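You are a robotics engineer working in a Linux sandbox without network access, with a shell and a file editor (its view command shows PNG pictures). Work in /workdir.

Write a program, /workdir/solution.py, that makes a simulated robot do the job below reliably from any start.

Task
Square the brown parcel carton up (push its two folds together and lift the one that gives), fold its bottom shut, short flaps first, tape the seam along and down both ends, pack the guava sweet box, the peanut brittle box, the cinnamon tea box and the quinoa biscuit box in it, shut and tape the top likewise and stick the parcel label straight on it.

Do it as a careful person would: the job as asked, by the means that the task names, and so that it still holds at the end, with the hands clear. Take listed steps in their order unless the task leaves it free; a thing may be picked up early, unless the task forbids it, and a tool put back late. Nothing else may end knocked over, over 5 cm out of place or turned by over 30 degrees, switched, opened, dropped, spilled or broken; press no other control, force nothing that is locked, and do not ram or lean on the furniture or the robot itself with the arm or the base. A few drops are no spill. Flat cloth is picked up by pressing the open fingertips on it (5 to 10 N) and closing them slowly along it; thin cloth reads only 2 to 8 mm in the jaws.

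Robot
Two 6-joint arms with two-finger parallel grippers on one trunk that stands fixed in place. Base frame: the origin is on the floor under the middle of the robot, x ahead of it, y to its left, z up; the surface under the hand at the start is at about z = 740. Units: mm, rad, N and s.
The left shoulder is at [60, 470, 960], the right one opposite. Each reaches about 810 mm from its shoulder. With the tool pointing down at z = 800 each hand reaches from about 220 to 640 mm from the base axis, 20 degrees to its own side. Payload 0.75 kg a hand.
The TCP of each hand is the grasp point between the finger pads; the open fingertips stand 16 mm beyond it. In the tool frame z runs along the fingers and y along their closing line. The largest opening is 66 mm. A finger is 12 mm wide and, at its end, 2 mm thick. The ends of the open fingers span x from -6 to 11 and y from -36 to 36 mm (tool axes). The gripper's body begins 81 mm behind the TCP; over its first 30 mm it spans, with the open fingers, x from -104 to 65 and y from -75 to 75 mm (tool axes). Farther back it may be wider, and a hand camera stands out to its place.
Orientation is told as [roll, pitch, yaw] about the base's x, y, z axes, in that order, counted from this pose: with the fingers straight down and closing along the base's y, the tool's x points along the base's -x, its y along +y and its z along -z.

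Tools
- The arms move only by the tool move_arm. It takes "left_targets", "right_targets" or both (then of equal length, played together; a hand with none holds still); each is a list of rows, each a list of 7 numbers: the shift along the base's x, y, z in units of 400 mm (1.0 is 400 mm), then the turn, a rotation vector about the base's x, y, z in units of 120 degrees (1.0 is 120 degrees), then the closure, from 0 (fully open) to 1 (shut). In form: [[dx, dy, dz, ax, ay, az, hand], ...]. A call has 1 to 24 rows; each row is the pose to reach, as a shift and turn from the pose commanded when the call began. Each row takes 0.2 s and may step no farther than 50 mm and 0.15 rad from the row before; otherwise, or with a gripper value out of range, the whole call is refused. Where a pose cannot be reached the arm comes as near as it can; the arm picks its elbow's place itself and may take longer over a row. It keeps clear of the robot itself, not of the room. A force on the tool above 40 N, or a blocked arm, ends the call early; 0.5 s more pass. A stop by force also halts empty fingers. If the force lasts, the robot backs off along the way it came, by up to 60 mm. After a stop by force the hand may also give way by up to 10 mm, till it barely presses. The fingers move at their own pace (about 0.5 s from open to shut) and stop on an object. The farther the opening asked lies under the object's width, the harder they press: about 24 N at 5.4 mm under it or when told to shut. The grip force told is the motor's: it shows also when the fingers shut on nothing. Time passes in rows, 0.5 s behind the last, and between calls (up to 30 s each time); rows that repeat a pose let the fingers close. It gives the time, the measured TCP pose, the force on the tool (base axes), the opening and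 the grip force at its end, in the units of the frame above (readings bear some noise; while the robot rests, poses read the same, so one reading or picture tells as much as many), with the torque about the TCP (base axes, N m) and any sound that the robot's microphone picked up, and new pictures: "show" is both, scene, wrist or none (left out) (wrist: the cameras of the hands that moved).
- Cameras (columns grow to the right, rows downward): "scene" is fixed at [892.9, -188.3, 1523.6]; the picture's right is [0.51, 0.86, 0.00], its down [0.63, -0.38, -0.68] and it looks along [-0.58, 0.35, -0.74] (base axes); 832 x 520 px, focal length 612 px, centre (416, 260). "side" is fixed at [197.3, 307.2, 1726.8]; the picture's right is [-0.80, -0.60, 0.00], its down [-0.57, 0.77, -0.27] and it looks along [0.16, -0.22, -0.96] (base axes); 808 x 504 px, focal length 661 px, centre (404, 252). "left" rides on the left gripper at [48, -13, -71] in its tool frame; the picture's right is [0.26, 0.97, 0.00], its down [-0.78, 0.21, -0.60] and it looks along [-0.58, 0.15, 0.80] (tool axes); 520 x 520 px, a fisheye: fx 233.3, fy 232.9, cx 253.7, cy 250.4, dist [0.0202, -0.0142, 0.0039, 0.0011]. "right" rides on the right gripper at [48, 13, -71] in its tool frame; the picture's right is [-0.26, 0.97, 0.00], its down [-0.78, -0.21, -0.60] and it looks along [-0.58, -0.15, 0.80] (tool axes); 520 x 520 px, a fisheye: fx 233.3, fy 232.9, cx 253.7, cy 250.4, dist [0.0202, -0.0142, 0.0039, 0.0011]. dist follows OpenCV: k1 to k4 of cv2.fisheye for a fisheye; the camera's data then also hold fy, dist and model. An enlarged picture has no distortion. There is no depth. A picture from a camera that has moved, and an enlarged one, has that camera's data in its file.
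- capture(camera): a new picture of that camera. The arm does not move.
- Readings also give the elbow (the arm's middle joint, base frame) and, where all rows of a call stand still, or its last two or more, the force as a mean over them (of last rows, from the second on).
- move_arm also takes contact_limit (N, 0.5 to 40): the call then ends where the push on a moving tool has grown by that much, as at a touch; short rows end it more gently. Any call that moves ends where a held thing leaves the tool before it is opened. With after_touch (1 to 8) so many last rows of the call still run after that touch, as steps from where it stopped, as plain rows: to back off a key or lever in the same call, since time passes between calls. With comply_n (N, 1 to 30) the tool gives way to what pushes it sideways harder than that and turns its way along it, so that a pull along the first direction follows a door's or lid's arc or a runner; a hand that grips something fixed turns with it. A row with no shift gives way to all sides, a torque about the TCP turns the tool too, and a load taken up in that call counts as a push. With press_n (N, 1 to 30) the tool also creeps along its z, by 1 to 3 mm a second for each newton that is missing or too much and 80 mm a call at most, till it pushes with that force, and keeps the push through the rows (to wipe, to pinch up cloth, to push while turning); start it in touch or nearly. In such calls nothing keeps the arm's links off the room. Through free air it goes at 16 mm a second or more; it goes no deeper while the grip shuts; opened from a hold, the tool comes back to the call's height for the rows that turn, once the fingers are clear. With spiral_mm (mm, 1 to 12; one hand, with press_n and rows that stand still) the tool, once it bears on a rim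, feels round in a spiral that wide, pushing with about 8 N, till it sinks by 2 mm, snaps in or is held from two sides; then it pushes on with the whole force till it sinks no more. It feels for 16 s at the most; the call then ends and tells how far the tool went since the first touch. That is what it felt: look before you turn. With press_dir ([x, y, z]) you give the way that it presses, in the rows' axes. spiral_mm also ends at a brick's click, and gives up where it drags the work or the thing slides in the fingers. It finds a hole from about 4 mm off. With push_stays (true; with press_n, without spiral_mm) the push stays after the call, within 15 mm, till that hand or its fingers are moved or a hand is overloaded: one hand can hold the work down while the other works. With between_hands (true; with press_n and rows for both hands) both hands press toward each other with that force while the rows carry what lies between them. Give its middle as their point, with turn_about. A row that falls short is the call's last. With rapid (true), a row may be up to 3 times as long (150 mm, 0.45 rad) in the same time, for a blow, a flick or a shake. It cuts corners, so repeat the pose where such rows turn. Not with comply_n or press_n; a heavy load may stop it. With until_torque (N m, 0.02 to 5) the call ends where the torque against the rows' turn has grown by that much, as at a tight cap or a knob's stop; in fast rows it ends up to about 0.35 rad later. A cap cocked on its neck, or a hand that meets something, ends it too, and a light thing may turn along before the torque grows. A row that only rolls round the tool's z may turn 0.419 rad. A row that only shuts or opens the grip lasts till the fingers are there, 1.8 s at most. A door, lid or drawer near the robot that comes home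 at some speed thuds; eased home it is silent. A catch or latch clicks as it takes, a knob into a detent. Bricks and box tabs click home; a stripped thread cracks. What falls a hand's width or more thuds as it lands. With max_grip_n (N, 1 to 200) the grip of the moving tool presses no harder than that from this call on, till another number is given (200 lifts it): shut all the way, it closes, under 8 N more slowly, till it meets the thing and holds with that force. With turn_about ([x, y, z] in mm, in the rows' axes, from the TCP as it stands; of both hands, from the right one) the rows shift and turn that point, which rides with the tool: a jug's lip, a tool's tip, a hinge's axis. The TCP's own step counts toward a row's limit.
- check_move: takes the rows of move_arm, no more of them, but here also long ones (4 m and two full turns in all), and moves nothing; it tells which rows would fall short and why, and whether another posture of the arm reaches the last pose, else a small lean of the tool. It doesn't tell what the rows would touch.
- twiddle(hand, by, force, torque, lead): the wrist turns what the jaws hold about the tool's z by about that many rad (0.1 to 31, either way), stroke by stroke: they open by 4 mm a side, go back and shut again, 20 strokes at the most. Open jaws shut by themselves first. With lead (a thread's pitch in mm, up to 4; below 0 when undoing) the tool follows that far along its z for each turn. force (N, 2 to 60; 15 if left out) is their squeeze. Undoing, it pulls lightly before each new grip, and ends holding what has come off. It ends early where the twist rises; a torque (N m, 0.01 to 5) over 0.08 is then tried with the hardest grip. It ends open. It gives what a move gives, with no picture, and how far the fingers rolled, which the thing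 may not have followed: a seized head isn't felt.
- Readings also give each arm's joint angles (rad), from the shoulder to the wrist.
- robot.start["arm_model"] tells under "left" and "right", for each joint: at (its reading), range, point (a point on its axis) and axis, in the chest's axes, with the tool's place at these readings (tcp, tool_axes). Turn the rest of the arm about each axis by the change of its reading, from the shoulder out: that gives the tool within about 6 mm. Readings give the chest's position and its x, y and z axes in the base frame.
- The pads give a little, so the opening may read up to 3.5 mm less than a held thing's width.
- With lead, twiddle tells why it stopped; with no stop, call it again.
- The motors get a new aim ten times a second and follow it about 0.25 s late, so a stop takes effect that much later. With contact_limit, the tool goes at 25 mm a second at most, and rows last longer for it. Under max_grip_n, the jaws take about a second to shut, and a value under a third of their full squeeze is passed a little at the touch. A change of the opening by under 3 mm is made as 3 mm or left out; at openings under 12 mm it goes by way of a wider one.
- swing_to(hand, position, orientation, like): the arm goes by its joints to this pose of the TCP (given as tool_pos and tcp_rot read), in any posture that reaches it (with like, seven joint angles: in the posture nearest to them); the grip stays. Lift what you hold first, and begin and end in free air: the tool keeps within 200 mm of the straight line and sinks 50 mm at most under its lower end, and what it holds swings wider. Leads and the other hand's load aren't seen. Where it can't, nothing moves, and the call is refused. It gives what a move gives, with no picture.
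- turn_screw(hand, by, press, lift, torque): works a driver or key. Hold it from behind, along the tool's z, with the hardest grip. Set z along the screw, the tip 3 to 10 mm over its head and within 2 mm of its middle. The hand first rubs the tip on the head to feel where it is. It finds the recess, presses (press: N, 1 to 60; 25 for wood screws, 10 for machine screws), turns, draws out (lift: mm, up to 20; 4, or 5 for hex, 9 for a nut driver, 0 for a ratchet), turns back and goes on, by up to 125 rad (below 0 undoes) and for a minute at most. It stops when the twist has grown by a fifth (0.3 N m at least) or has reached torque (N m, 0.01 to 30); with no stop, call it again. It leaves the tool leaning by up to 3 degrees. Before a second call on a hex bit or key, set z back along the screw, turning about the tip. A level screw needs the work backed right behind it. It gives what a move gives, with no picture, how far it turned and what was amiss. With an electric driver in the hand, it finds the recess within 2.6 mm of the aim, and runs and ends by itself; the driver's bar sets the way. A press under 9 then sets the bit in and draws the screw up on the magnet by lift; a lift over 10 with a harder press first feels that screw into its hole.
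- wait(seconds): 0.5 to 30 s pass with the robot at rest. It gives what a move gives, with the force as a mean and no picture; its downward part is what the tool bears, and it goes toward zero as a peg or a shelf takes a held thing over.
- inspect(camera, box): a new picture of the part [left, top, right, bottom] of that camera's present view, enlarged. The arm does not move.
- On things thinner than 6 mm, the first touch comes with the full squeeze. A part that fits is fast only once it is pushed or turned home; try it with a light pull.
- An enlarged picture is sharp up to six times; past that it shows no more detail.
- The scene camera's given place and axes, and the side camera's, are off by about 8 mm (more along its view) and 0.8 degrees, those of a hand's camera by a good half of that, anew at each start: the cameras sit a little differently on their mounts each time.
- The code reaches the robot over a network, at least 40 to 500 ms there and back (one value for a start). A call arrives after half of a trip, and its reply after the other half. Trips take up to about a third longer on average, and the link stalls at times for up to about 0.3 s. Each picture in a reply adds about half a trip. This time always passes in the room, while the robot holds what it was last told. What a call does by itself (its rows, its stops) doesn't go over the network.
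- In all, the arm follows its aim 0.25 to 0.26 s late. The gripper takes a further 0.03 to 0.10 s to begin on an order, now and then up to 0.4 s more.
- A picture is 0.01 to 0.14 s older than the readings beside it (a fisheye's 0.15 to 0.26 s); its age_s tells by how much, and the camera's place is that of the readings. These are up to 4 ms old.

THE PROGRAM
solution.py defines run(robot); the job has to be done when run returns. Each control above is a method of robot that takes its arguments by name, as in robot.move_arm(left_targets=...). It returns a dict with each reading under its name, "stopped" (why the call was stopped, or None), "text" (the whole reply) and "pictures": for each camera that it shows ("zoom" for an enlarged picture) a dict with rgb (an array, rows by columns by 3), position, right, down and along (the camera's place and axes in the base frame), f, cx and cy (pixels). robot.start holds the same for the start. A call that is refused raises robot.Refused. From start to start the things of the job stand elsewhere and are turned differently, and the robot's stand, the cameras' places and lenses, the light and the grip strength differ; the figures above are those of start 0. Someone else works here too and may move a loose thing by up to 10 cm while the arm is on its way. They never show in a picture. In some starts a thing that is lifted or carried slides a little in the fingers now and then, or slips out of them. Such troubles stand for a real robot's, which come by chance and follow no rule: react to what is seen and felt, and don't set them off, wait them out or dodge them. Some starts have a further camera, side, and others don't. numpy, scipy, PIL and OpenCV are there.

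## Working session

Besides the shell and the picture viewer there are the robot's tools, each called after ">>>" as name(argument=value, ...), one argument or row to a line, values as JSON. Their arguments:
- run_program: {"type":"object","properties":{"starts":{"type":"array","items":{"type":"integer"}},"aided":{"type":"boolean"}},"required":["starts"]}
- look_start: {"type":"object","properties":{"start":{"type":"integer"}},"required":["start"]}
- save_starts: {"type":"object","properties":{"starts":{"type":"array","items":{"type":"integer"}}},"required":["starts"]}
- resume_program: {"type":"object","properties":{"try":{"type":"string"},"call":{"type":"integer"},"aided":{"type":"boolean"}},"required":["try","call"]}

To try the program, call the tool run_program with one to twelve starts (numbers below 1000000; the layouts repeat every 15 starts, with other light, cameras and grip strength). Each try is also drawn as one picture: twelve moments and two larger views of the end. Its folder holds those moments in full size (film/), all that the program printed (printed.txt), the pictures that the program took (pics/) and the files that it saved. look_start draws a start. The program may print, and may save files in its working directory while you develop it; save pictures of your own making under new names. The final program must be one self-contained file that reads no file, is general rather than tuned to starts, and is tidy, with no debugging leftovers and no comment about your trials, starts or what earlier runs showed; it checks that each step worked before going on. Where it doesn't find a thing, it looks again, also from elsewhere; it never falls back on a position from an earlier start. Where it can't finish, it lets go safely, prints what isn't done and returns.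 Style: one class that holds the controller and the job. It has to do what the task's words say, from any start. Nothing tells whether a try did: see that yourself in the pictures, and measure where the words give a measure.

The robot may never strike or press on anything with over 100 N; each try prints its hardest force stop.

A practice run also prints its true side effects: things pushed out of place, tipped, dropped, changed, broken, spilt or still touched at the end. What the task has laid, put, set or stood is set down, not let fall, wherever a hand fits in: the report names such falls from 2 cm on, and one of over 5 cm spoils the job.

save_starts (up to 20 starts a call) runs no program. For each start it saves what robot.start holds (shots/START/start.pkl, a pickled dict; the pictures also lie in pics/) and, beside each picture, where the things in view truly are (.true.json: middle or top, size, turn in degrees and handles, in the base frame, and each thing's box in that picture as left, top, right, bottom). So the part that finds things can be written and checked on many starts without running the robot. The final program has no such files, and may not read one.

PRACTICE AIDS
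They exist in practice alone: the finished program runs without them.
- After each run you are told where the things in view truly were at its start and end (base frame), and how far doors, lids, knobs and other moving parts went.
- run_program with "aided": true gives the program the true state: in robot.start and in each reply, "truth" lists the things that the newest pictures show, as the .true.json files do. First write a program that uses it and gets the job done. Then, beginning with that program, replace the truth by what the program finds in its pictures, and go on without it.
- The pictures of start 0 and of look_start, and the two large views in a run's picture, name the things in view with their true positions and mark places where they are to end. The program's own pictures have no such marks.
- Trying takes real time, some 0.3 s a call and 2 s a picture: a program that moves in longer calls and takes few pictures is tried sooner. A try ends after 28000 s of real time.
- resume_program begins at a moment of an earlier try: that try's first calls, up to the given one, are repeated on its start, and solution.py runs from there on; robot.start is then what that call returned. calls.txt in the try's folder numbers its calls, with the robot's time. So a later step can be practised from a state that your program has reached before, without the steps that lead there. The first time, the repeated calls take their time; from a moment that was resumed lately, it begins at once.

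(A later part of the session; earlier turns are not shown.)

```bash
cd /workdir; cat src/40_tape.py
```

```text
    # ------------------------------------------------------------------ tape

    def taped(self):
        """Looks at the seam from both ends and tells whether tape covers it and runs down both."""
        place, top, ends = self.places["carton"], [], []
        for h in HANDS:
            end = -side_of(h)
            self.watch(h, placed(place, vec(0, 70 * end, self.rim)), 270, place[2] - 90 * end, (45, 58))
            view = self.look(h)
            top.append(self.tape_shows(view, [(y, 2) for y in range(-100, 101, 10)]))
            ends.append(self.tape_shows(view, [(114 * end, -z) for z in (10, 18, 26, 34)]))
        return bool(np.any(top, axis=0).all() and np.all(ends))

    def tape_shows(self, view, spots):
        """For some spots of the seam, whether a band there is deeper in colour than the card, or glares."""
        points = np.array([[[x, y, self.rim + z] for x in range(-60, 61, 6)] for y, z in spots], float)
        pixels = project(view, placed(self.places["carton"], points)).astype(np.float32)
        red, _, blue = cv2.remap(view["rgb"], pixels, None, cv2.INTER_LINEAR).astype(float).transpose(2, 0, 1)
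        depth = np.log((red + 8) / (blue + 8))
        depth -= np.median(np.c_[depth[:, :4], depth[:, -4:]], axis=1)[:, None]
        self.bands = np.minimum(np.abs(depth[:, 8:10].mean(1)), np.abs(depth[:, 11:13].mean(1)))
        return self.bands > 0.1

    def spot_gun(self):
        """Finds the fallen gun's handle by looks from many sides, and tells whether it lies flat on the table."""
        def handle(pose):
            return (GUN_HANDLE - 29 * Z) @ (turn(Y, pose[4]) @ turn(X, pose[5])).T + pose[3] * Z

        def fitted(start):
            red, pose = self.climb(lambda pose: self.agreement(views, maps, placed(pose, handle(pose))), start,
                                   vec(8, 8, 6, 8, 8, 16), 0.25)
            likely = 1 - 0.05 * abs(np.sin(np.radians(pose[5])))
            return likely * red * max(0, self.sharpness(views, maps, placed(pose, handle(pose)))), pose

        def glance(*how):
            self.watch("left", *how)
            views.append(self.look("left"))
            maps.append(self.evidence(views[-1], COLOURS["gun"]) * (views[-1]["rgb"][..., 0] > 65))

        views, maps = [], []
        for x, y in ((330, 620), (330, 450), (330, 280), (510, 280), (510, 450), (510, 620)):
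            glance(vec(x, y, TABLE), 420, 0, (5, 20))
        merit, pose = max((fitted(vec(*self.search(views, maps, GUN_HANDLE + up * Z, (450, 450), 380), 29 + up, 0, 0))
                           for up in range(0, 200, 33)), key=first)
        if merit < 300:
            raise Trouble("the tape gun cannot be found")
        middle = placed(pose, pose[3] * Z)
        for swing in (-50, 0, 50):
            glance(middle, 330, bearing(middle - self.shoulder("left")) + swing)
        pose = max((fitted(vec(*pose[:5], roll)) for roll in (0, 60, 120)), key=first)[1]
        self.note("gun", pose[:3], handle(pose))
        self.gun_tilt = pose[4], wrap(pose[5], 90)
        return pose[3] < 36 and abs(pose[4]) < 9 and abs(wrap(pose[5], 180)) < 25

    def gun_lie(self):
        """Finds the gun and tells how it lies: "propped", or flat and "over" or "right".
        Its hub and roll show which way it points and which side is up."""
        astray, self.astray = self.astray, True
        if astray and not self.spot_gun():
            return "propped"
        self.locate("gun", [GUN_HANDLE], ["left"])
        self.watch("left", self.things["gun"][0].centre, 400)
        view, place = self.look("left"), self.places["gun"]
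        lies = [vec(end, end * side, 1) for side in (1, -1) for end in (1, -1)]
        hub, roll = (vec(*(self.share([view], [self.evidence(view, COLOURS[part])], placed(place, face * lie)) for lie in lies))
                     for part, face in (("hub", GUN_RED[-1:]), ("roll", GUN_BULGE)))
        over, reversed_ = divmod(np.argmax(hub + roll - np.roll(roll, 2) / 2), 2)
        self.note("gun", (*place[:2], wrap(place[2] + 180 * reversed_)), GUN_HANDLE - 6 * over * Z)
        self.astray, self.gun_tilt = False, (0, 0)
        return "over" if over else "right"

    def fetch_gun(self, lie):
        """Lifts the gun by its handle till it hangs, and lays it down at its own place, turned unless it lay right.
        Taken by the handle's broad sides, it is laid down tilted, so that it falls flat."""
        place, home = self.places["gun"], self.gun_home[0] if self.gun_home else self.places["gun"]
        (pitch, roll), flat = self.gun_tilt, lie != "propped"
        axes = turn(Z, place[2]) @ turn(Y, pitch)
        pinch = placed(place, self.shapes["gun"].mean((0, 1))) - 38 * flat * axes[:, 0]
        if not flat:
            heads = (pinch + 150 * end * axes[:, 0] for end in (1, -1))
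            self.things["gun"] = [Box(head, axes, vec(55, 50, 50)) for head in heads if head[2] > TABLE + 10]

        def lifting(form):
            tilt, lean, spin, inward = form
            R = turn(axes[:, 0], roll + tilt) @ slanted(lean, place[2], spin)
            top = vec(*pinch[:2], max(pinch[2] + 200, TABLE + 350)) + inward * unit((self.shoulder("left") - pinch) * (X + Y))
            return [Step(pinch + 70 * (Z if flat else -R[:, 2]), R, 0.2), Step(pinch, R), Step(top, R),
                    Step(top, slanted(0, place[2], spin))]

        def laying(last, tilt=0.0):
            way = ((20, 340, 0), (40, 330, 42), (40, 270, 42), (-10, 200, 42), (-38, 90, last + 10), (-38, 29 + abs(tilt) / 3, last))
            return [Step(placed(home, vec(x, 0, z)), turn(heading(home[2]), tilt * (z < 100))
                         @ slanted(lean, home[2], (form[2] + 180 * (lie != "right")) % 360)) for x, z, lean in way]

        forms = product((0, 20, -20, 40, -40), (35, 20, 0, -15, -30, -45) if flat else (0, 20, -20, 40, -40), (180, 0), (0, 80))
        form = self.roomiest("left", lifting, forms, 10.0, skip=["gun"] * flat)[1]
        if form is None:
            raise Trouble("the left hand has no room at the tape gun")
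        steps, free = lifting(form), dict(enough=25.0, skip=("gun", "table"))
        landing = self.choose("left", laying, (32, 15, 0), **free)
        self.astray = True
        self.travel("left", steps)
        self.confirm("gun", ["left"])
        self.move(steps[1], pace=12, dwell=2, contact_limit=20)
        self.grasp("left", "gun", 16, 38, landing)
        if self.width("left") > 26:
            landing = self.choose("left", lambda how: laying(*how), product((32, 15, 0), (45, -45)), **free)
        self.places["gun"], self.load["left"] = home, np.array([[0, 0, z, 75] for z in (130, 220)])
        self.holding["left"] = self.holding["left"]._replace(down=Z, origin=landing)
        del self.things["gun"]
        self.move(steps[2:], pace=15, spin=0.08)
        self.put_back("left")

    def gun_taking(self):
        """The waypoints with which the gun can be taken. If it lies so that there are none, it is laid anew."""
        def path(form):
            place = self.places["gun"]
            lift = 50 + 194 * np.sin(np.radians(GUN_HOLD[2] - min(form[1], 42)))
            return [Step(placed(place, GUN_GRASP + up * Z), slanted(form[1], place[2] + form[0], 0)) for up in (lift, 0)]

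        lie, forms = self.gun_lie(), [*product((0, 4, -4, 8, -8), (42, 34, 50, 26)), *product((0, 8, -8), (14, 0, -14))]
        form = lie == "right" and self.roomiest("left", path, forms, 10.0, skip=("gun",))[1]
        return path(form) if form else self.fetch_gun(lie)

    def take_gun(self, above, grasp):
        """Takes the gun by its handle; it droops till the handle's end rests on the gripper."""
        self.astray = True
        self.travel("left", [above._replace(grip=0.2), grasp])
        self.confirm("gun", ["left"])
        self.move(grasp, pace=12, dwell=2, contact_limit=20)
        self.gun_home = self.gun_home or (self.places["gun"], (above, grasp))
        self.grasp("left", "gun", 16, 27, self.gun_home[1])
        self.places["gun"], self.astray = self.gun_home[0], False
        self.hold, self.holding["left"] = GUN_HOLD, self.holding["left"]._replace(down=unit((-0.15, 0, 1)))
        origin, axes = gun_in_hand(self.hold)
        self.load["left"] = np.c_[origin + GUN_BALLS[:, :3] @ axes.T, GUN_BALLS[:, 3]]
        del self.things["gun"]
        self.move(above._replace(push=GUN_WEIGHT * Z), pace=12)

    def gun_back(self):
        """Tells whether the gun lies where it was first taken from; brings it nearer to that if not."""
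        steps = self.gun_taking()
        if steps:
            off = self.places["gun"] - self.gun_home[0]
            if np.linalg.norm([*off[:2], 2 * wrap(off[2])]) < 35:
                return True
            self.take_gun(*steps)
            self.put_back("left")
        return False

    def see_gun(self):
        """Sees by its red hub and handle how the gun sits in the hand."""
        view = {**self.look("left"), "arms": []}
        red, (p, R) = self.evidence(view, COLOURS["gun"]), view["tool"]

        def merit(hold):
            origin, axes = gun_in_hand(hold)
            return (self.agreement([view], [red], p + (origin + GUN_RED @ axes.T) @ R.T)
                    - 40 * np.sum(((hold - GUN_HOLD) / vec(12, 3, 4, 5)) ** 2))

        self.quality, self.hold = self.climb(merit, self.hold, vec(4, 2, 2, 2), 0.25)
        if self.quality < 6000:
            raise Trouble("the tape gun has shifted in the hand")

    def roll(self, y, z, slant, force=0.0, normal=Z):
        """The waypoint that has the gun's roller over the seam, its handle slanted to the left by some degrees."""
        origin, axes = gun_in_hand(self.hold)
        gun = turn(Y, np.interp(slant, (-24, -12), (-4, 0))) @ turn(X, -slant) @ np.stack([-Z, -Y, -X], 1)
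        return self.touch(vec(0, y, z), gun @ axes.T, GUN_WEIGHT * Z - force * normal, spot=origin + axes @ GUN_ROLLER)

    def tape(self):
        """Runs one strip from the left end over the seam to the right end. Tells whether the tape is on."""
        gaping = self.locate("carton", [standing_shape(self.rim, 90, 90, angle, angle) for angle in (90, LONG_REST)])
        if not gaping and self.taped():
            return True
        steps = self.gun_taking()
        if not steps or gaping and not self.centred(STATION, "near", LONG_REST):
            return False
        self.take_gun(*steps)
        self.travel("left", [self.roll(215, 62 - self.rim, 40), self.roll(124, -48, 85), self.roll(0, 14, 10), self.roll(-134, -46, -24)])
        self.see_gun()
        self.tape_right(self.tape_left())
        self.put_back("left")
        return False

    def lift_off(self):
        """The right hand, which has held the top down, lets go."""
        p = self.aimed("right")[0]
        self.move(right=[Step(p + 15 * Z, push=0 * Z), Step(p + vec(-15, -35, 55))], pace=12)
        self.forget("right")

    def tape_left(self):
        """The right hand holds both flaps down; the roller runs up the left end and on to the middle.
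        Tells the height at which it runs."""
        def path(way):
            return [self.touch(vec(0, y, z), slanted(lean, way, 0), -force * Z, grip)
                    for y, z, lean, force, grip in ((-103, 97, 58, 0, 0.05), (-76, 56, 60, 0, 0.05), (-66, 37, 62, 2, 0.05),
                                                    (-62, 20, 64, 4, 0.2), (-58, 2, 66, 18, 0.3))]

        down = self.choose("right", path, (90, 82, 74, 65), 4.0, skip=("carton", "left"))
        self.travel("right", down)
        self.move(right=down[1], pace=15)
        self.move(right=down[2:], pace=6, dwell=2)
        if self.lag("right")[2] > 12:
            raise Trouble("the flaps do not go down")
        self.move([self.roll(180, -46, 65), self.roll(145, -46, 85)], pace=20, dwell=1)
        self.see_gun()
        backing = 4 * heading(self.places["carton"][2] + 90) - 18 * Z
        self.move([self.roll(128, -46, 85), self.roll(123, -46, 85, 7, Y)], [Step(), Step(push=backing)], pace=4, dwell=2)
        self.move(self.roll(123, 7, 85, 7, Y), pace=4, dwell=1)
        self.move([self.roll(134, 10, 85), self.roll(128, 24, 60), self.roll(102, 24, 30)], Step(push=-12 * Z), pace=12, dwell=1)
        self.see_gun()
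        self.move(self.roll(100, 14, 30, 7), pace=4, dwell=2)
        height = 13 + np.clip(self.lag("left")[2], -6, 6)
        self.move([self.roll(y, height, slant, 8) for y, slant in ((100, 30), (70, 18), (18, 18))], pace=8, spin=0.06, dwell=1)
        self.note("carton", self.places["carton"], standing_shape(self.rim, 90, 90, 90, 90))
        self.lift_off()
        return height

    def tape_right(self, height):
        """The right hand holds the near flap; the roller runs on along the seam, then up the right end."""
        def twist():
            return vec(*self.reading["left_wrist_torque"]) @ self.pose("left")[1][:, 2]

        def path(way):
            return [self.touch(vec(back - 58, back - 75, up), slanted(58, way, 35), -force * Z, 0.7)
                    for back, up, force in ((-15, 52, 0), (0, 16, 0), (0, 4, 12))]

        down = self.choose("right", path, (48, 52, 56), 4.0, skip=("carton", "left"))
        self.travel("right", down)
        self.move(right=down[1:], pace=7, dwell=2)
        self.move([self.roll(-90, height, 18, 8), self.roll(-120, height, 18, 8)], pace=6, dwell=2)
        self.move([self.roll(-124, 26, 10), self.roll(-135, 22, -12)], pace=8, dwell=1)
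        self.see_gun()
        self.move([self.roll(-140, -13, -24), self.roll(-134, -46, -24)], pace=12, dwell=1)
        free, y = twist(), -110.0
        self.move(self.roll(y, -46, -24, 8, -Y), pace=3, dwell=1)
        for z in (-46, -46, -34, -22, -10, 0, 7):
            y += np.clip(3.5 * (5 - (free - twist()) / 0.1), -4, 6)
            self.move(self.roll(y, z, -24, 8, -Y), pace=3, dwell=1)
        self.move([self.roll(-132, 9, -24), self.roll(-122, 32, -10)], pace=6)
        self.move([self.roll(-40, 50, 5), self.roll(120, 60, 20), self.roll(215, 50, 30),
                   self.roll(215, 62 - self.rim, 40)], pace=20)
        self.lift_off()
```

```bash
cd /workdir; cat src/00_head.py
```

```text
"""Square, tape, pack, close and label a parcel carton with two arms.

Lengths are mm, forces N and angles rad unless a name or a docstring says degrees.
A pose is a pair (position, rotation matrix) in the base frame.
"""
import re
from collections import namedtuple
from contextlib import suppress
from itertools import groupby, product
from operator import itemgetter

import cv2
import numpy as np
from scipy import ndimage
from scipy.sparse import csgraph
from scipy.spatial.transform import Rotation

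HANDS = ("left", "right")
X, Y, Z = np.eye(3)
DOWN = np.diag([-1.0, 1.0, -1.0])
TABLE = 740.0

# Arm: link lengths, joint ranges and the stiffness of the joint servos (N mm / rad).
UPPER_ARM = np.array([59.55, 0.0, 300.0])
UPPER_LENGTH = float(np.linalg.norm(UPPER_ARM))
STRAIGHT = float(np.arctan2(UPPER_ARM[0], UPPER_ARM[2]))
FOREARM, HAND_LENGTH, FINGERTIP = 300.0, 199.8, 16.0
JOINT_RANGE = np.array([[-3.05, 3.05], [-1.81, 1.22], [0.04, 3.10],
                        [-3.05, 3.05], [-1.83, 2.19], [-3.05, 3.05]])
STIFFNESS = np.array([86.0, 330.0, 220.0, 48.0, 105.0, 30.0]) * 1e3
# Bent less than this, the wrist is so straight that poses no longer tell its two rolls apart.
LEAST_BEND = 0.15
# The arm's weight, lumped at elbow, wrist and tool; the share of it that sags each joint and that
# comes back as friction; and the joints' friction without load (N mm).
WEIGHTS = np.array([8.0, 7.7, 3.7])
SAG, DRAG, FRICTION = np.array([[0, 0.9, 0.5, 0.4, 0.4, 0], [0, 0.42, 0, 0, 0, 0], [130, 1400, 1600, 100, 450, 80]])
OPEN, SHUT = 0.0, 1.0
TIP = np.array([3.0, 0.0, FINGERTIP])
# Balls that enclose a finger (beside its pad) and the rest of the hand: x, y, z in the tool frame, radius.
FINGER_BALLS = np.array([[3, 1, 13, 4], [3, 3, 5, 7], [2, 7, -8, 10], [1, 10, -20, 13], [1, 14, -33, 16],
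                         [0, 18, -56, 22]], float)
HAND_BALLS = np.array([[x, y, -87, 21] for x in (-7, 7) for y in (-58, -29, 29, 58)]
                      + [[0, 73, -72, 7], [0, -73, -72, 7], [0, 0, -115, 38], [0, 0, -155, 34], [0, 0, -200, 34],
                         [50, 0, -75, 18], [-45, 0, -125, 20], [-82, 0, -125, 32]], float)

CAMERA = np.array([48.0, 0.0, -71.0])
# Poses to look from at the start: x, y, z, lean, the way it leans and the hand's turn about the upright (degrees).
TOUR = {"left": [(330, 330, 1060, 0, 0, 0), (400, 600, 930, 0, 0, 0), (330, 560, 960, 35, -70, -40),
                 (420, 430, 930, 25, 180, -100), (470, 280, 900, 20, -60, -130), (400, 150, 920, 40, -70, -60),
                 (480, 200, 900, 30, 0, 10), (440, 380, 920, 25, 80, 80), (340, 250, 1000, 10, 180, 30)],
        "right": [(330, -260, 1040, 0, 0, 0), (350, -130, 920, 0, 0, 0), (440, -100, 930, 35, 40, 60),
                  (480, -200, 900, 20, 100, 130), (400, -280, 900, 30, 90, 90), (330, -330, 930, 20, 180, 30),
                  (450, -260, 900, 25, -40, -50), (400, -180, 900, 15, 180, -20), (330, -200, 1000, 15, 60, 40)]}

GOODS = {"guava sweet box": (80, 50, 38), "peanut brittle box": (75, 45, 35),
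         "cinnamon tea box": (70, 50, 40), "quinoa biscuit box": (80, 45, 36)}
BOARD, CARTON_FLOOR = 9.0, 8.0
# How a box may lie: how high over the ground, and whether on end.
LIES = ((0, False), (0, True), (37, False))
# How the left hand may hold a box that it packs: its lean (degrees), the end it faces and its shift from the middle.
PACKING_FORMS = ((10, 1, 12), (10, -1, 12))
# Hue and its tolerance (degrees) and least saturation; the label is white.
COLOURS = {"carton": (38, 17, 0.2), "label": None,
           "gun": (0, 13, 0.3), "hub": (355, 20, 0.08), "roll": (15, 35, 0.12),
           "guava sweet box": (318, 28, 0.08), "peanut brittle box": (42, 22, 0.42),
           "cinnamon tea box": (105, 30, 0.3), "quinoa biscuit box": (214, 20, 0.3)}

# Carton: x runs across the seam, away from the robot, and y along it, to the left.
# A place is (x, y, degrees). STATION is where both hands reach all flaps and both ends of the seam.
STATION = np.array([415.0, 258.0, -12.0])
PACKING = np.array([430.0, 328.0, -12.0])
FLAPS = {"left": (0, 1), "right": (0, -1), "far": (1, 0), "near": (-1, 0)}
FLAP = 76.0
# How far the carton moves to the right as it opens.
DRIFT = 25.0
UPRIGHT, INVERTED = 103.0, 177.0
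# Angle of a flap (degrees), how far from its crease a fingertip pushes it, and the force a long flap takes.
FLAP_ARC = ((0, 62, 2), (10, 61, 6), (20, 60, 7), (30, 58, 6), (45, 56, 5), (60, 53, 4), (75, 51, 3), (90, 49, 3))
# Angle of a long flap that is led by its corner, and the force on it across and down.
BEND_ARC = ((0, 0, 12), (10, 4, 13), (20, 5, 12), (30, 3, 11), (45, 1, 9), (60, 0, 7), (72, 0, 8))
# Where the creased flaps come to rest (degrees).
SHORT_REST, LONG_REST = 73, 50

# Tape gun: x runs from the middle of the handle toward the roller, z along the roll's axle.
GUN_GRASP, GUN_HUB, GUN_ROLLER = np.array([[36, 0, 29], [124, 28, 55], [230, -32, 29]])
GUN_BALLS = np.array([[151, 28, 29, 34], [97, 28, 29, 34], [124, 55, 29, 34], [124, 1, 29, 34], [230, -32, 41, 17],
                      [230, -32, 17, 17], [190, -9, 29, 30]], float)
# How it hangs in the hand: the grasp's shift along x and z, and its droop and twist (degrees).
GUN_HOLD = np.array([-4.0, -2.0, 53.0, 0.0])
GUN_WEIGHT = 3.5
# The label's height on its feeder, and how far from the seam its middle is to lie.
LABEL_HEIGHT, LABEL_SPOT = 75.0, -33.0

Step = namedtuple("Step", "p R grip push joints", defaults=(None,) * 5)
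Step.__doc__ = """A waypoint of one hand. None keeps the last value; push is the force that the hand is
to exert there; with joints (True or a posture) the way there is straight in joint space."""

Box = namedtuple("Box", "centre axes half")

Held = namedtuple("Held", "name width least down origin")
Held.__doc__ = """A thing in a hand: the opening it reads and under which it is gone, the way that is down
for it in the tool frame, and the waypoints it was taken by."""

Trouble = RuntimeError
first = itemgetter(0)


def vec(*values):
    return np.array(values, float)


def unit(v):
    v = np.asarray(v, float)
    return v / np.linalg.norm(v, axis=-1, keepdims=True)


def turn(axis, degrees):
    return Rotation.from_rotvec(unit(axis) * np.radians(degrees)).as_matrix()


def rotvec(R):
    return Rotation.from_matrix(R).as_rotvec()


def from_rotvec(v):
    return Rotation.from_rotvec(v).as_matrix()


def heading(degrees):
    return vec(np.cos(np.radians(degrees)), np.sin(np.radians(degrees)), 0.0)


def bearing(v):
    return float(np.degrees(np.arctan2(v[1], v[0])))


def wrap(degrees, period=360.0):
    return (degrees + period / 2) % period - period / 2


def leaning(toward, degrees):
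    """The direction that leans from straight down toward a level direction."""
    return unit(toward) * np.sin(np.radians(degrees)) - Z * np.cos(np.radians(degrees))


def tool_axes(z, x=None, y=None):
    """The tool orientation with the fingers along z and its x or y as near as can be to the one given."""
    z = unit(z)
    if x is not None:
        x = unit(x - z * (z @ x))
        return np.stack([x, np.cross(z, x), z], 1)
    y = unit(y - z * (z @ y))
    return np.stack([np.cross(y, z), y, z], 1)


def slanted(lean, way, roll):
    """The tool orientation that leans toward a bearing; with no roll the camera is on the upper side."""
    return turn(Z, way) @ turn(Y, -lean) @ turn(Z, roll + 180) @ DOWN


def about(axis, angle):
    c, s = np.cos(angle), np.sin(angle)
    R = np.eye(3)
    i, j = (axis + 1) % 3, (axis + 2) % 3
    R[i, i], R[i, j], R[j, i], R[j, j] = c, -s, s, c
    return R


def side_of(hand):
    return -1.0 if hand == "left" else 1.0


def within_range(q, margin=0.0):
    return q is not None and bool(np.all(q > JOINT_RANGE[:, 0] + margin) and np.all(q < JOINT_RANGE[:, 1] - margin))


def joint_way(a, b, fractions):
    return [a + (b - a) * f for f in fractions]


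def cheapest_way(postures, tolls, free):
    """The cheapest chain from the first posture to the second whose legs are all free; None if none is found."""
    postures, checked = np.array(postures), set()
    cost = np.linalg.norm((postures[:, None] - postures) * vec(2, 2, 1.5, 1, 1, 0.5), axis=2) + 0.2 + tolls[:, None] + tolls
    for _ in range(1500):
        following, chain = csgraph.dijkstra(cost, indices=1, return_predecessors=True)[1], [0]
        if following[0] < 0:
            break
        while chain[-1] != 1:
            chain.append(following[chain[-1]])
        for i, j in zip(chain, chain[1:]):
            if (i, j) not in checked and not free(postures[i], postures[j]):
                cost[i, j] = cost[j, i] = np.inf
                break
            checked.add((i, j))
        else:
            return list(postures[chain])
    return None


def reaching(point, R, spot=TIP, **more):
    """The waypoint that brings a spot of the tool frame, the fingertips unless told, to a point."""
    return Step(point - R @ spot, R, **more)


def level_box(centre, yaw, size):
    return Box(np.asarray(centre, float), turn(Z, yaw), np.asarray(size, float) / 2)


def distance_to(boxes, points):
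    """How far each of some points is from the nearest of some boxes; less than 0 inside one."""
    d = np.array([np.abs((points - box.centre) @ box.axes) - box.half for box in boxes])
    return (np.linalg.norm(np.maximum(d, 0), axis=-1) + np.minimum(d.max(-1), 0)).min(0)


def project(view, points):
    """Pixel coordinates (pixel middles at whole numbers) of points in a view."""
    d = (np.asarray(points, float) - view["p"]) @ view["R"]
    if view["dist"] is None:
        scale = 1 / np.maximum(d[..., 2], 1e-6)
    else:
        r = np.hypot(d[..., 0], d[..., 1]) + 1e-9
        angle = np.arctan2(r, d[..., 2])
        scale = angle * np.polyval([*view["dist"][::-1], 1.0], np.minimum(angle, 1.7) ** 2) / r
    return view["centre"] + view["focal"] * d[..., :2] * scale[..., None]


def camera_rays(view, pixels):
    """Unit rays through pixels, in the camera's own axes."""
    m = (np.asarray(pixels, float) - view["centre"]) / view["focal"]
    if view["dist"] is None:
        return unit(np.concatenate([m, np.ones_like(m[..., :1])], -1))
    r = np.linalg.norm(m, axis=-1, keepdims=True) + 1e-9
    angle = r
    for _ in range(8):
        angle = r / np.polyval([*view["dist"][::-1], 1.0], angle ** 2)
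    return np.concatenate([np.sin(angle) * m / r, np.cos(angle)], -1)


def placed(place, points):
    """Points of a thing's own frame, whose origin is on the table, in the base frame."""
    return vec(place[0], place[1], TABLE) + points @ about(2, np.radians(place[2])).T


def bounds(place, shape):
    """The upright box that encloses a shape and reaches down to the table."""
    low, high = shape.min((0, 1)) * vec(1, 1, 0), shape.max((0, 1))
    return level_box(placed(place, (low + high) / 2), place[2], high - low)


def sheet(corner, side, other):
    """The outline of a parallelogram. A shape is an array of such outlines."""
    f = np.linspace(0, 1, 6, endpoint=False)[:, None]
    return corner + np.vstack([f * side, side + f * other, other + (1 - f) * side, (1 - f) * other])


def block(low, high):
    low, high = vec(*low), vec(*high)
    edges = np.diag(high - low)
    return np.array([sheet(corner, sign * edges[i - 1], sign * edges[i - 2])
                     for i in range(3) for corner, sign in ((low, 1), (high, -1))])


def tube_shape(angle, length=253.0):
    """The carton lying, with its walls at an angle (degrees); cut short, its far end is shut."""
    c, s = np.cos(np.radians(angle)), np.sin(np.radians(angle))
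    corner, floor, wall, out = vec(-126.5, 110 + 75 * c, 4), -220 * Y, vec(0, -150 * c, 150 * s), vec(0, 4 * s, 4 * c)
    return np.array([sheet(corner + shift - side / 70, length * X, side * 36 / 35) for shift, side in
                     ((-4 * Z, floor), (wall + 4 * Z, floor), (out, wall), (floor - out, wall))]
                    + [sheet(corner + length * X, wall, floor)] * (length < 253))


def on_flap(flap, angle, radius, along=0.0):
    """A point of a flap's outer face, from the middle of the rim, and that face's normal."""
    out = vec(*FLAPS[flap], 0)
    c, s = np.cos(np.radians(angle)), np.sin(np.radians(angle))
    crease = out * vec(77, 112, 0) - 3.5 * abs(out[1]) * Z + along * np.abs(np.cross(Z, out))
    normal = c * out + s * Z
    return crease + radius * (c * Z - s * out) + 2 * normal, normal


def standing_shape(height, left, right, far, near):
    """The carton standing, with the angles (degrees) of its upper flaps."""
    faces = list(block((-79, -114, 0), (79, 114, height)))
    for flap, angle in zip(FLAPS, (left, right, far, near)):
        half = 74 if flap in HANDS else 110
        corner, edge, end = (on_flap(flap, angle, *where)[0] for where in ((0, -half), (FLAP, -half), (0, half)))
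        faces.append(sheet(corner + height * Z, edge - corner, end - corner))
    return np.array(faces)


def goods_shape(name, foot, on_end=False):
    length, width, height = GOODS[name][::-1 if on_end else 1]
    return block((-length / 2, -width / 2, foot), (length / 2, width / 2, foot + height))


def label_shape(height):
    return sheet(vec(-57, -38, height), 114 * X, 76 * Y)[None]


def gun_in_hand(hold):
    """The gun's origin and axes in the tool frame."""
    axes = turn(Y, -hold[2]) @ turn(X, 180) @ turn(Z, hold[3])
    return -axes @ (GUN_GRASP + vec(hold[0], 0, hold[1])), axes


GUN_HANDLE = block((-64, -10.5, 15), (64, 10.5, 43.5))
GUN_RED = np.vstack([GUN_HANDLE, [[GUN_HUB + 37.5 * heading(degrees) for degrees in range(0, 360, 15)]]])
# The part of the roll that the plate doesn't hide when the gun lies upside down.
GUN_BULGE = np.maximum(GUN_HUB + 1.4 * (GUN_RED[-1:] - GUN_HUB), 32 * Y)
BULK = {"gun": [GUN_HANDLE, block((64, -26, 0), (180, 82, 58)), block((170, -45, 0), (243, 20, 58))],
        "label": [label_shape(LABEL_HEIGHT), block((-37, -59, 0), (89, 59, LABEL_HEIGHT + 2))]}
```

```bash
cd /workdir; cat src/10_control.py
```

```text
class ParcelPacker:
    def __init__(self, robot):
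        self.robot = robot
        self.reading = robot.start
        self.zero = {h: np.zeros(6) for h in HANDS}
        self.shift = {h: np.zeros(3) for h in HANDS}
        self.mount = {h: np.zeros(6) for h in HANDS}
        self.grip = {h: OPEN for h in HANDS}
        self.push = {h: np.zeros(3) for h in HANDS}
        self.slack = {h: np.zeros(6) for h in HANDS}
        self.trim = {h: np.zeros(6) for h in HANDS}
        self.aim = {h: self.joints(h) for h in HANDS}
        self.command = {h: self.read_pose(h) for h in HANDS}
        self.synced = {h: False for h in HANDS}
        self.load = {h: np.zeros((0, 4)) for h in HANDS}
        self.tint = {h: np.ones(3) for h in HANDS}
        self.places, self.shapes, self.lies = {}, {}, dict.fromkeys(GOODS, LIES[0])
        self.rim, self.hold, self.holding, self.packed, self.trail = 0.0, GUN_HOLD, {}, [], []
        self.label_form, self.squeezed, self.crease, self.table_edge = None, False, 3.3, 0.0
        self.gun_home, self.gun_tilt, self.astray = None, (0, 0), False
        self.doubt, self.upset, self.dice = np.zeros(4), False, np.random.default_rng(0)
        self.things = {"table": [level_box((800, 0, TABLE - 200), 0, (1200, 3000, 400))],
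                       "stand": [level_box((-24, 0, 733), 0, (420, 1200, 200))]}
        self.keep_off(625.0)

    # ------------------------------------------------------------------ kinematics

    def shoulder(self, hand):
        return vec(60.0, -470.0 * side_of(hand), 960.0) + self.shift[hand]

    def arm_chain(self, hand, q):
        """Points on and directions of the six joint axes, and the tool's pose."""
        s = side_of(hand)
        waist = about(2, s * q[0])
        elbow = self.shoulder(hand) + waist @ about(1, q[1]) @ UPPER_ARM
        fore = waist @ about(1, q[1] + q[2] - np.pi / 2)
        wrist = elbow + FOREARM * fore[:, 0]
        rolled = fore @ about(0, s * q[3])
        last = rolled @ about(1, q[4]) @ about(0, s * q[5])
        points = np.array([self.shoulder(hand), self.shoulder(hand), elbow, wrist, wrist, wrist])
        axes = np.array([s * Z, waist[:, 1], waist[:, 1], s * fore[:, 0], rolled[:, 1], s * last[:, 0]])
        return points, axes, wrist + HAND_LENGTH * last[:, 0], last @ about(1, np.pi / 2)

    def forward(self, hand, q):
        return self.arm_chain(hand, q)[2:]

    def jacobian(self, hand, q):
        points, axes, p, _ = self.arm_chain(hand, q)
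        return np.vstack([np.cross(axes, p - points).T, axes.T])

    def inverse(self, hand, p, R, near=None):
        """Elbow-up joint angles for a pose (nearest to a posture, else with the least forearm roll)."""
        s = side_of(hand)
        w = p - HAND_LENGTH * R[:, 2] - self.shoulder(hand)
        upper, reach = UPPER_LENGTH, np.linalg.norm(w)
        if not 60 < reach < upper + FOREARM - 0.2:
            return None
        waist = np.arctan2(w[1], w[0])
        lift = (np.arctan2(np.hypot(w[0], w[1]), w[2]) - STRAIGHT
                - np.arccos((upper ** 2 + reach ** 2 - FOREARM ** 2) / (2 * upper * reach)))
        bend = np.pi + STRAIGHT - np.arccos((upper ** 2 + FOREARM ** 2 - reach ** 2) / (2 * upper * FOREARM))
        M = (about(2, waist) @ about(1, lift + bend - np.pi / 2)).T @ R @ about(1, -np.pi / 2)
        postures = []
        for f in (1, -1):
            q = vec(s * waist, lift, bend, s * np.arctan2(f * M[1, 0], -f * M[2, 0]),
                    f * np.arccos(np.clip(M[0, 0], -1, 1)), s * np.arctan2(f * M[0, 1], f * M[0, 2]))
            if near is not None:
                q[[3, 5]] += 2 * np.pi * np.round((near - q)[[3, 5]] / (2 * np.pi))
            postures.append(q)
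        return min(postures, key=lambda q: abs(q[3]) if near is None else np.abs(q - near).sum())

    def motor_pose(self, hand, q):
        """The pose that the robot reads at some motor angles."""
        p, R = self.forward(hand, q)
        return p - self.shift[hand], R

    # ------------------------------------------------------------------ readings

    def call(self, name, **arguments):
        try:
            reply = getattr(self.robot, name)(**arguments)
        except self.robot.Refused as refusal:
            raise Trouble(f"the robot refuses a call ({refusal})") from None
        if "left_tool_pos" in reply:
            self.reading = reply
        return reply

    def read_pose(self, hand):
        angles = self.reading[hand + "_tcp_rot"]
        return vec(*self.reading[hand + "_tool_pos"]), Rotation.from_euler("xyz", angles).as_matrix() @ DOWN

    def read_joints(self, hand):
        q = vec(*self.reading[hand + "_joint angles"])[[0, 1, 3, 4, 5, 6]]
        for _ in range(2):
            p, R = self.motor_pose(hand, q)
            told_p, told_R = self.read_pose(hand)
            J = self.jacobian(hand, q) * vec(1, 1, 1, 200, 200, 200)[:, None]
            gap = np.r_[told_p - p, 200 * rotvec(told_R @ R.T)]
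            q = q + np.linalg.solve(J.T @ J + 400 * np.eye(6), J.T @ gap)
        return q

    def joints(self, hand):
        return self.read_joints(hand) + self.zero[hand]

    def pose(self, hand):
        """Where the tool truly is."""
        return self.forward(hand, self.joints(hand))

    def aimed(self, hand):
        """Where the tool was last sent."""
        return self.forward(hand, self.aim[hand])

    def lag(self, hand):
        return self.pose(hand)[0] - self.aimed(hand)[0]

    def width(self, hand):
        return self.reading[hand + "_grip_width"]

    def has(self, hand, name):
        return hand in self.holding and self.holding[hand].name == name

    # ------------------------------------------------------------------ motion

    def motor_aim(self, hand, q, slack, push):
        """The motor angles that bring the joints to q against sag, friction and a force on the tool."""
        points, axes, p, _ = self.arm_chain(hand, q)
        weight = sum(np.cross(axes, lump - points)[:, 2] * force * (np.arange(6) < carriers)
                     for lump, force, carriers in zip((points[2], points[3], p), WEIGHTS, (2, 3, 6)))
        torque = self.jacobian(hand, q)[:3].T @ push + SAG * weight + (FRICTION + DRAG * np.abs(weight)) * slack
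        return q - self.zero[hand] + torque / STIFFNESS + self.trim[hand]

    def trace(self, hand, q, step, fractions):
        """The postures at some fractions of the way from q to a waypoint; None if one is out of reach."""
        p0, R0 = self.forward(hand, q)
        p1 = p0 if step.p is None else step.p
        R1 = R0 if step.R is None else step.R
        if step.joints is not None:
            goal = self.inverse(hand, p1, R1) if step.joints is True else step.joints
            return joint_way(q, goal, fractions) if within_range(goal) else None
        spin, way = rotvec(R1 @ R0.T), []
        for f in fractions:
            q = self.inverse(hand, p0 + (p1 - p0) * f, from_rotvec(spin * f) @ R0, q)
            if not within_range(q):
                return None
            way.append(q)
        return way

    def plan(self, paths, pace, spin):
        """Cuts the waypoints of one or both hands into rows of (posture, grip, push)."""
        rows = {h: [(self.aim[h], self.grip[h], self.push[h])] for h in paths}
        for i in range(max(map(len, paths.values()))):
            steps = {h: path[i] if i < len(path) else Step() for h, path in paths.items()}
            count = 1
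            for h, step in steps.items():
                q, _, push = rows[h][-1]
                way = self.trace(h, q, step, np.linspace(0, 1, 9))
                if way is None:
                    raise Trouble(f"the {h} hand cannot reach {np.round(step.p if step.p is not None else 0)}")
                for a, b in zip(way, way[1:]):
                    (pa, Ra), (pb, Rb) = self.forward(h, a), self.forward(h, b)
                    count = max(count, 8 * np.linalg.norm(pb - pa) / pace, 8 * np.abs(b - a).max() / 0.25,
                                8 * np.linalg.norm(rotvec(Rb @ Ra.T)) / spin)
                if step.push is not None:
                    count = max(count, np.linalg.norm(step.push - push) / 4)
            fractions = np.linspace(0, 1, int(np.ceil(count - 1e-3)) + 1)[1:]
            for h, step in steps.items():
                q, grip, push = rows[h][-1]
                way = self.trace(h, q, step, fractions)
                if way is None:
                    raise Trouble(f"the {h} hand cannot follow its way")
                end = push if step.push is None else step.push
                rows[h] += [(q, grip if step.grip is None else step.grip, push + (end - push) * f)
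                            for q, f in zip(way, fractions)]
        return {h: r[1:] for h, r in rows.items()}

    def move(self, left=None, right=None, pace=30.0, spin=0.11, dwell=0, **options):
        """Moves along waypoints at pace mm and spin rad a row. Raises Trouble if it is stopped."""
        paths = {h: [p] if isinstance(p, Step) else list(p) for h, p in zip(HANDS, (left, right)) if p is not None}
        rows = self.plan(paths, pace, spin)
        rows = {h: r + r[-1:] * dwell for h, r in rows.items()}
        self.play_all(rows, options)

    def play_all(self, rows, options):
        total, done = len(next(iter(rows.values()))), 0
        size = int(np.ceil(total / np.ceil(total / 22)))
        while done < total:
            done += self.play({h: r[done:done + size] for h, r in rows.items()}, options)

    def play(self, rows, options):
        """Makes one call of some rows, and tells how many of them are done."""
        targets, ends = {}, {}
        for h, path in rows.items():
            (p0, R0), q0, slack = self.command[h], self.aim[h], self.slack[h]
            last_p, last_R = p0, R0
            targets[h + "_targets"] = []
            for q, grip, push in path:
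                slack, q0 = np.clip(slack + (q - q0) / 0.003, -1, 1), q
                p, R = self.motor_pose(h, self.motor_aim(h, q, slack, push))
                shift, spin = p - last_p, rotvec(R @ last_R.T)
                last_p = last_p + shift * min(1.0, 49 / (np.linalg.norm(shift) + 1e-9))
                last_R = from_rotvec(spin * min(1.0, 0.147 / (np.linalg.norm(spin) + 1e-9))) @ last_R
                targets[h + "_targets"].append(
                    [*map(float, (last_p - p0) / 400), *map(float, rotvec(last_R @ R0.T) / np.radians(120)), float(grip)])
            ends[h] = (last_p, last_R), slack
        reply = self.call("move_arm", **targets, **options)
        stop = reply["stopped"] or "out of reach" * ("out of reach" in reply["text"])
        row = re.search(r"in row (\d+)", stop)
        rows = {h: path[:max(1, int(row[1])) if row else None] for h, path in rows.items()}
        jammed = bool(stop) and "the held thing left" not in stop
        if jammed:
            reached = sum(np.abs([q - self.joints(h) for q, *_ in path]).sum(1) for h, path in rows.items()).argmin()
            rows = {h: [*path[:reached], (self.joints(h), path[-1][1], 0 * Z)] for h, path in rows.items()}
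        self.trail.append({h: [(self.aim[h], self.grip[h], self.push[h]), *path] for h, path in rows.items()})
        for h, path in rows.items():
            self.aim[h], self.grip[h], self.push[h] = path[-1]
            self.command[h], self.slack[h] = (self.read_pose(h), 0 * ends[h][1]) if stop else ends[h]
            self.synced[h] &= not stop
        self.check_holds(stop)
        if jammed:
            raise Trouble(f"a move was cut short ({stop})")
        return len(next(iter(rows.values())))

    def check_holds(self, stop):
        for h, held in self.holding.items():
            if self.width(h) < held.least or f"({h} hand): the held thing left" in stop:
                self.lose(h)
                raise Trouble(f"the {held.name} has slipped from the {h} hand")

    def forget(self, hand):
        """The way that a hand has come is not to be gone back."""
        self.trail = [{h: path for h, path in rows.items() if h != hand} for rows in self.trail if set(rows) != {hand}]

    def swing(self, hand, q):
        """In free air: goes to a posture close by, joint by joint. Tells whether the robot has found a way there."""
        slack = np.clip(self.slack[hand] + (q - self.aim[hand]) / 0.003, -1, 1)
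        motors = self.motor_aim(hand, q, slack, self.push[hand])
        p, R = self.motor_pose(hand, motors)
        try:
            stop = self.call("swing_to", hand=hand, position=p.tolist(), like=np.insert(motors, 2, 0.0).tolist(),
                             orientation=Rotation.from_matrix(R @ DOWN).as_euler("xyz").tolist())["stopped"]
        except Trouble:
            return False
        self.aim[hand], self.command[hand] = (self.joints(hand), self.read_pose(hand)) if stop else (q, (p, R))
        self.slack[hand], self.synced[hand] = slack, not stop
        self.check_holds(stop or "")
        if stop:
            raise Trouble(f"a swing was cut short ({stop})")
        return True

    def sync(self, hand):
        """In free air: makes the robot's commanded pose known exactly."""
        if not self.synced[hand]:
            self.swing(hand, self.aim[hand])

    # ------------------------------------------------------------------ clearance

    def balls(self, hand, q, grip, fingers=True, loaded=True):
        """Balls (x, y, z, radius) that enclose an arm and what it holds."""
        points, _, p, R = self.arm_chain(hand, q)
        finger = FINGER_BALLS[0 if fingers else 4:] + vec(0, 33 * (1 - grip), 0, 0)
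        tool = np.vstack([finger, finger * vec(1, -1, 1, 1), HAND_BALLS] + [self.load[hand]] * loaded)
        links = [[*(a + (b - a) * f), 34] for a, b in (points[1:3], points[2:4]) for f in (0.4, 0.6, 0.8, 1.0)]
        return np.vstack([np.c_[p + tool[:, :3] @ R.T, tool[:, 3]], links])

    def keep_off(self, x):
        """Marks the table beyond the work as taken."""
        self.things["background"] = [level_box((x + 300, 250, 900), 0, (600, 500, 450))]

    def clearances(self, hand, q, grip=None, skip=(), fingers=True):
        """How near an arm in a posture comes to each known thing, to the other arm, and to tilting its load over."""
        mine = self.balls(hand, q, self.grip[hand] if grip is None else grip, fingers)
        gaps = {name: (distance_to(boxes, mine[:, :3]) - mine[:, 3]).min()
                for name, boxes in self.things.items() if name not in skip}
        base = level_box(self.shoulder(hand) - 60 * Z, 0, (170, 170, 170))
        gaps["shoulder"] = (distance_to([base], mine[:-8, :3]) - mine[:-8, 3]).min()
        if hand in self.holding:
            gaps["tilt"] = -80 - 200 * self.forward(hand, q)[1][2] @ self.holding[hand].down
        other = HANDS[hand == "left"]
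        if other not in skip:
            its = self.balls(other, self.aim[other], self.grip[other])
            gaps[other] = (np.linalg.norm(mine[:, None, :3] - its[:, :3], axis=2) - mine[:, 3:] - its[:, 3]).min()
        return gaps

    def postures(self, hand, steps, samples=3):
        """For each posture of the wrist in which some waypoints can be followed, the postures on the way."""
        plain = self.inverse(hand, steps[0].p, steps[0].R)
        if plain is None:
            return
        flipped = np.r_[plain[:3], wrap(plain[3] + np.pi, 2 * np.pi), -plain[4], wrap(plain[5] + np.pi, 2 * np.pi)]
        for start in filter(within_range, (plain, flipped)):
            way = [start]
            for step in steps[1:]:
                more = self.trace(hand, way[-1], step, np.linspace(0, 1, samples + 1)[1:])
                if more is None:
                    break
                way += more
            else:
                yield np.array(way)

    def ease(self, hand, steps):
        """How far (in mm, more or less) a way stays from the arm's limits, and its postures."""
        best = -np.inf, -np.inf, None
        for way in self.postures(hand, steps):
            limits = np.minimum(way - JOINT_RANGE[:, 0], JOINT_RANGE[:, 1] - way).min()
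            stretch = (UPPER_LENGTH + FOREARM) * (1 - np.cos((way[:, 2].min() - STRAIGHT) / 2))
            margin = min(150 * limits, stretch + 3, 150 * (np.abs(way[:, 4]).min() - 0.1), 40.0)
            origin = self.aim[hand] * (hand in self.holding)
            merit = min(margin, 20) - 2 * np.abs(way[0] - origin)[3:].max() - 10 * (origin[4] * way[0, 4] < 0)
            best = max(best, (merit, margin, way), key=first)
        return best[1:]

    def room(self, hand, steps, skip=(), grip=None, fingers=False, beat=-np.inf):
        """How far a way stays from the arm's limits and from other things; only the first if that's under beat."""
        score, way = self.ease(hand, steps)
        if score <= beat:
            return score
        return min(score, *(min(self.clearances(hand, q, grip, skip, fingers).values()) for q in way[::-2]))

    def roomiest(self, hand, path, forms, enough=15.0, beat=-3.0, **more):
        """The first form in which a path has enough room, else the one in which it has most; and that room."""
        best = beat, None
        for form in forms:
            best = max(best, (self.room(hand, path(form), beat=best[0], **more), form), key=first)
            if best[0] >= enough:
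                break
        return best

    def choose(self, hand, path, forms, enough=15.0, **more):
        """The waypoints of a path in its roomiest form."""
        form = self.roomiest(hand, path, forms, enough, **more)[1]
        if form is None:
            raise Trouble(f"the {hand} hand has no room for its next move")
        return path(form)

    def route(self, hand, step, skip=(), then=()):
        """Waypoints of a short way through free air, low with a load, to a pose from which further ones can be followed."""
        way = self.ease(hand, [step, *then])[1]
        if way is None:
            raise Trouble(f"the {hand} hand cannot reach {np.round(step.p)}")
        grip, dice = min(self.grip[hand], self.grip[hand] if step.grip is None else step.grip), self.dice
        laden = hand in self.holding and len(self.load[hand]) > 0

        def gaps(q):
            return vec(*self.clearances(hand, q, grip, skip).values())

        def clear(q):
            """The room that is asked for grows with the distance from the two ends."""
            p = self.forward(hand, q)[0]
            wanted = np.min([room - 2 + widening * np.linalg.norm(p - end) for end, room in funnels], 0)
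            return np.all(gaps(q) >= np.minimum(wanted, 30))

        def free(a, b):
            fractions = dice.permutation(np.linspace(0, 1, 3 + int(np.abs(b - a).max() / 0.035)))
            return all(map(clear, joint_way(a, b, fractions)))

        def height(q):
            p, R = self.forward(hand, q)
            return p[2] + self.load[hand][:, :3].mean(0) @ R[2] if laden else 0.0

        def upright(q):
            """A posture near to one in which the load hangs as it should."""
            p, R = self.forward(hand, q)
            righting = Rotation.align_vectors([-Z], [R @ self.holding[hand].down])[0].as_matrix()
            return self.inverse(hand, p + 150 * dice.random() * Z, righting @ R, q)

        ends, stops = [self.aim[hand], way[0]], [self.inverse(hand, vec(300, -400 * side_of(hand), 1150), DOWN)]
        funnels = [(self.forward(hand, q)[0], gaps(q)) for q in ends]
        for q, other in (ends, ends[::-1]):
            p, R = self.forward(hand, q)
            stops += self.trace(hand, other, Step(p + 120 * Z, R), np.linspace(0.2, 1, 5)) or []
            inward = unit((self.shoulder(hand) - p) * vec(1, 1, 0))
            found = (self.inverse(hand, p + up * Z + back * way, R, q) for way in (inward, -R[:, 2])
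                     for up, back in ((30, 0), (0, 40), (60, 0), (110, 0), (180, 0), (260, 0), (110, 70), (200, 120)))
            stops += filter(within_range, found)
        for count, widening in ((200 * laden, 0.25), (100, 0.25), (300, 0.15), (500, 0.0)):
            more = [a + (b - a) * dice.random(6) + dice.normal(0, 0.1 + count / 1500, 6)
                    for a, b in dice.choice(ends + stops, (count, 2))]
            if laden:
                more[::2] = map(upright, more[::2])
            fit = ends + [q for q in stops + more if within_range(q, 0.03) and abs(q[4]) > LEAST_BEND and clear(q)]
            heights = vec(*map(height, fit))
            way = cheapest_way(fit, np.maximum(heights - heights[:2].max(), 0) / 50, free)
            if way:
                leg = np.abs(way[-2] - way[-1]).max()
                slowing = joint_way(*way[-2:], [1 - rest / leg for rest in (0.1, 0.05, 0.02) if rest < leg])
                return [Step(grip=step.grip, joints=q) for q in (*np.repeat(way[1:-1], 2, 0), *slowing, way[-1])]
        raise Trouble(f"the {hand} hand finds no free way to {np.round(step.p)}")

    def travel(self, hand, steps, skip=()):
        """Goes through free air to the first of some waypoints, ready to follow the others."""
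        self.trim[hand], self.push[hand] = np.zeros(6), GUN_WEIGHT * Z * self.has(hand, "gun")
        rows = self.plan({hand: self.route(hand, steps[0], skip, steps[1:])}, 30.0, 0.11)[hand]
        bends = [self.aim[hand][4], *(q[4] for q, *_ in rows)]
        straight = [min(pair) < LEAST_BEND and max(pair) > -LEAST_BEND for pair in zip(bends, bends[1:])]
        try:
            for by_joints, part in groupby(zip(straight + [False] * 2, rows + rows[-1:] * 2), key=first):
                part = [row for _, row in part]
                if not (by_joints and self.swing(hand, part[-1][0])):
                    self.sync(hand)
                    self.play_all({hand: part}, {})
        finally:
            self.forget(hand)
        if np.abs(self.aim[hand] - self.joints(hand)).max() > 0.3:
            self.aim[hand], self.synced[hand] = self.joints(hand), False
            raise Trouble(f"the {hand} arm has come into another posture")
        self.trim[hand] = np.clip(self.aim[hand] - self.joints(hand), -0.02, 0.02) * (1 if hand in self.holding else 0.4)

    def settle(self, hand, before, step):
        """In free air: comes from one waypoint to another again and again, till the hand arrives where it is sent."""
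        for _ in range(5):
            self.move(**{hand: [before, step]}, pace=8, dwell=2)
            if np.abs(self.lag(hand) * vec(0.5, 0.5, 1)).max() < 0.8:
                return
            if self.lag(hand)[2] > 9:
                raise Trouble(f"the {hand} hand has come down on something")
            self.trim[hand] = self.trim[hand] + self.aim[hand] - self.joints(hand)

    def feel_table(self, hand, above, down):
        """Presses the fingertips on the table, and corrects the arm's height by where they come to rest."""
        self.move(**{hand: [above, down._replace(push=-5 * Z)]}, pace=8, dwell=3)
        if abs(self.lag(hand)[2]) < 5:
            self.shift[hand] = self.shift[hand] - self.lag(hand)[2] * Z
        self.move(**{hand: above._replace(push=0 * Z)}, pace=8)

    # ------------------------------------------------------------------ cameras

    def look(self, hand):
        """A picture of a hand's camera, placed where that camera truly is."""
        picture = self.call("capture", camera=hand)["pictures"][hand]
        p, R = self.read_pose(hand)
        u, _, vt = np.linalg.svd(np.stack([picture[k] for k in ("right", "down", "along")], 1))
        view = dict(hand=hand, rgb=picture["rgb"], q=self.read_joints(hand),
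                    on_tool=(R.T @ (picture["position"] - p), R.T @ u @ vt),
                    focal=vec(picture["f"], picture["fy"]), centre=vec(picture["cx"], picture["cy"]) - 0.5,
                    dist=list(picture["dist"]),
                    arms=[(h, self.read_joints(h), 1 - self.width(h) / 66) for h in HANDS])
        return self.place(view)

    def place(self, view):
        p, R = self.forward(view["hand"], view["q"] + self.zero[view["hand"]])
        mount = self.mount[view["hand"]]
        view["tool"] = p, R
        view["p"] = p + R @ (view["on_tool"][0] + mount[:3])
        view["R"] = R @ from_rotvec(mount[3:]) @ view["on_tool"][1]
        return view

    def calibrate(self, views):
        """Fits the joints' zero points and the cameras' mounts to the features that the views share.
        The tool's position is taken to read true straight ahead of each shoulder."""
        sift, found = cv2.SIFT_create(1800, contrastThreshold=0.02), []
        for view in views:
            grey = cv2.resize(cv2.cvtColor(view["rgb"], cv2.COLOR_RGB2GRAY), None, fx=2, fy=2,
                              interpolation=cv2.INTER_CUBIC)
            keys, marks = sift.detectAndCompute(grey, None)
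            pixels = (np.array([k.pt for k in keys]) - 0.75) / 2
            found.append((pixels, camera_rays(view, pixels), np.sqrt(marks / marks.sum(1, keepdims=True))))
        views_a, views_b, rays_a, rays_b = [], [], [], []
        for i, (pixels, rays, marks) in enumerate(found):
            for j, (pixels_j, rays_j, marks_j) in enumerate(found[:i]):
                if np.linalg.norm(views[i]["p"] - views[j]["p"]) < 25:
                    continue
                likeness = marks @ marks_j.T
                best = likeness.argmax(1)
                gaps = np.sqrt(np.maximum(2 - 2 * np.partition(likeness, -2, axis=1)[:, -2:], 1e-6))
                good = np.flatnonzero((gaps[:, 1] < 0.75 * gaps[:, 0])
                                      & (likeness.argmax(0)[best] == np.arange(len(best)))
                                      & (np.linalg.norm(pixels - pixels_j[best], axis=1) > 4))
                views_a += [i] * len(good)
                views_b += [j] * len(good)
                rays_a.append(rays[good])
                rays_b.append(rays_j[best[good]])
        rays_a, rays_b, views_a, views_b = np.vstack(rays_a), np.vstack(rays_b), np.array(views_a), np.array(views_b)
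        spread = np.tile(np.r_[np.radians([0.4, 0.4, 0.4, 2, 2, 2]), 3, 3, 3, np.radians([0.4, 0.4, 0.4])], 2)

        ahead = {h: self.inverse(h, self.shoulder(h) + vec(380, 0, -110), DOWN) for h in HANDS}

        def misfit(x):
            for h, part in zip(HANDS, (x * spread).reshape(2, 12)):
                self.zero[h], self.mount[h] = part[:6], part[6:]
                self.shift[h] = self.forward(h, ahead[h])[0] - self.forward(h, ahead[h] + self.zero[h])[0]
            places, axes = (np.array([self.place(v)[k] for v in views]) for k in "pR")
            a = np.einsum("nij,nj->ni", axes[views_a], rays_a)
            b = np.einsum("nij,nj->ni", axes[views_b], rays_b)
            base = unit(places[views_b] - places[views_a])
            na, nb = np.cross(base, a), np.cross(base, b)
            return (na * b).sum(1) / np.sqrt((na ** 2).sum(1) + (nb ** 2).sum(1) + 1e-4)

        x = np.zeros(24)
        for scale in (0.06, 0.04, 0.03, 0.02, 0.015, 0.01, 0.007, 0.005, 0.003, 0.002, 0.002, 0.002, 0.002):
            r = misfit(x)
            J = np.stack([(misfit(x + 1e-3 * e) - r) / 1e-3 for e in np.eye(24)], 1)
            weight = 0.3 / (1 + (r / scale) ** 2) ** 2 / scale ** 2
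            x = x - np.linalg.solve(J.T @ (J * weight[:, None]) + np.eye(24), J.T @ (weight * r) + x)
        return int((np.abs(misfit(x)) < 0.003).sum())
```

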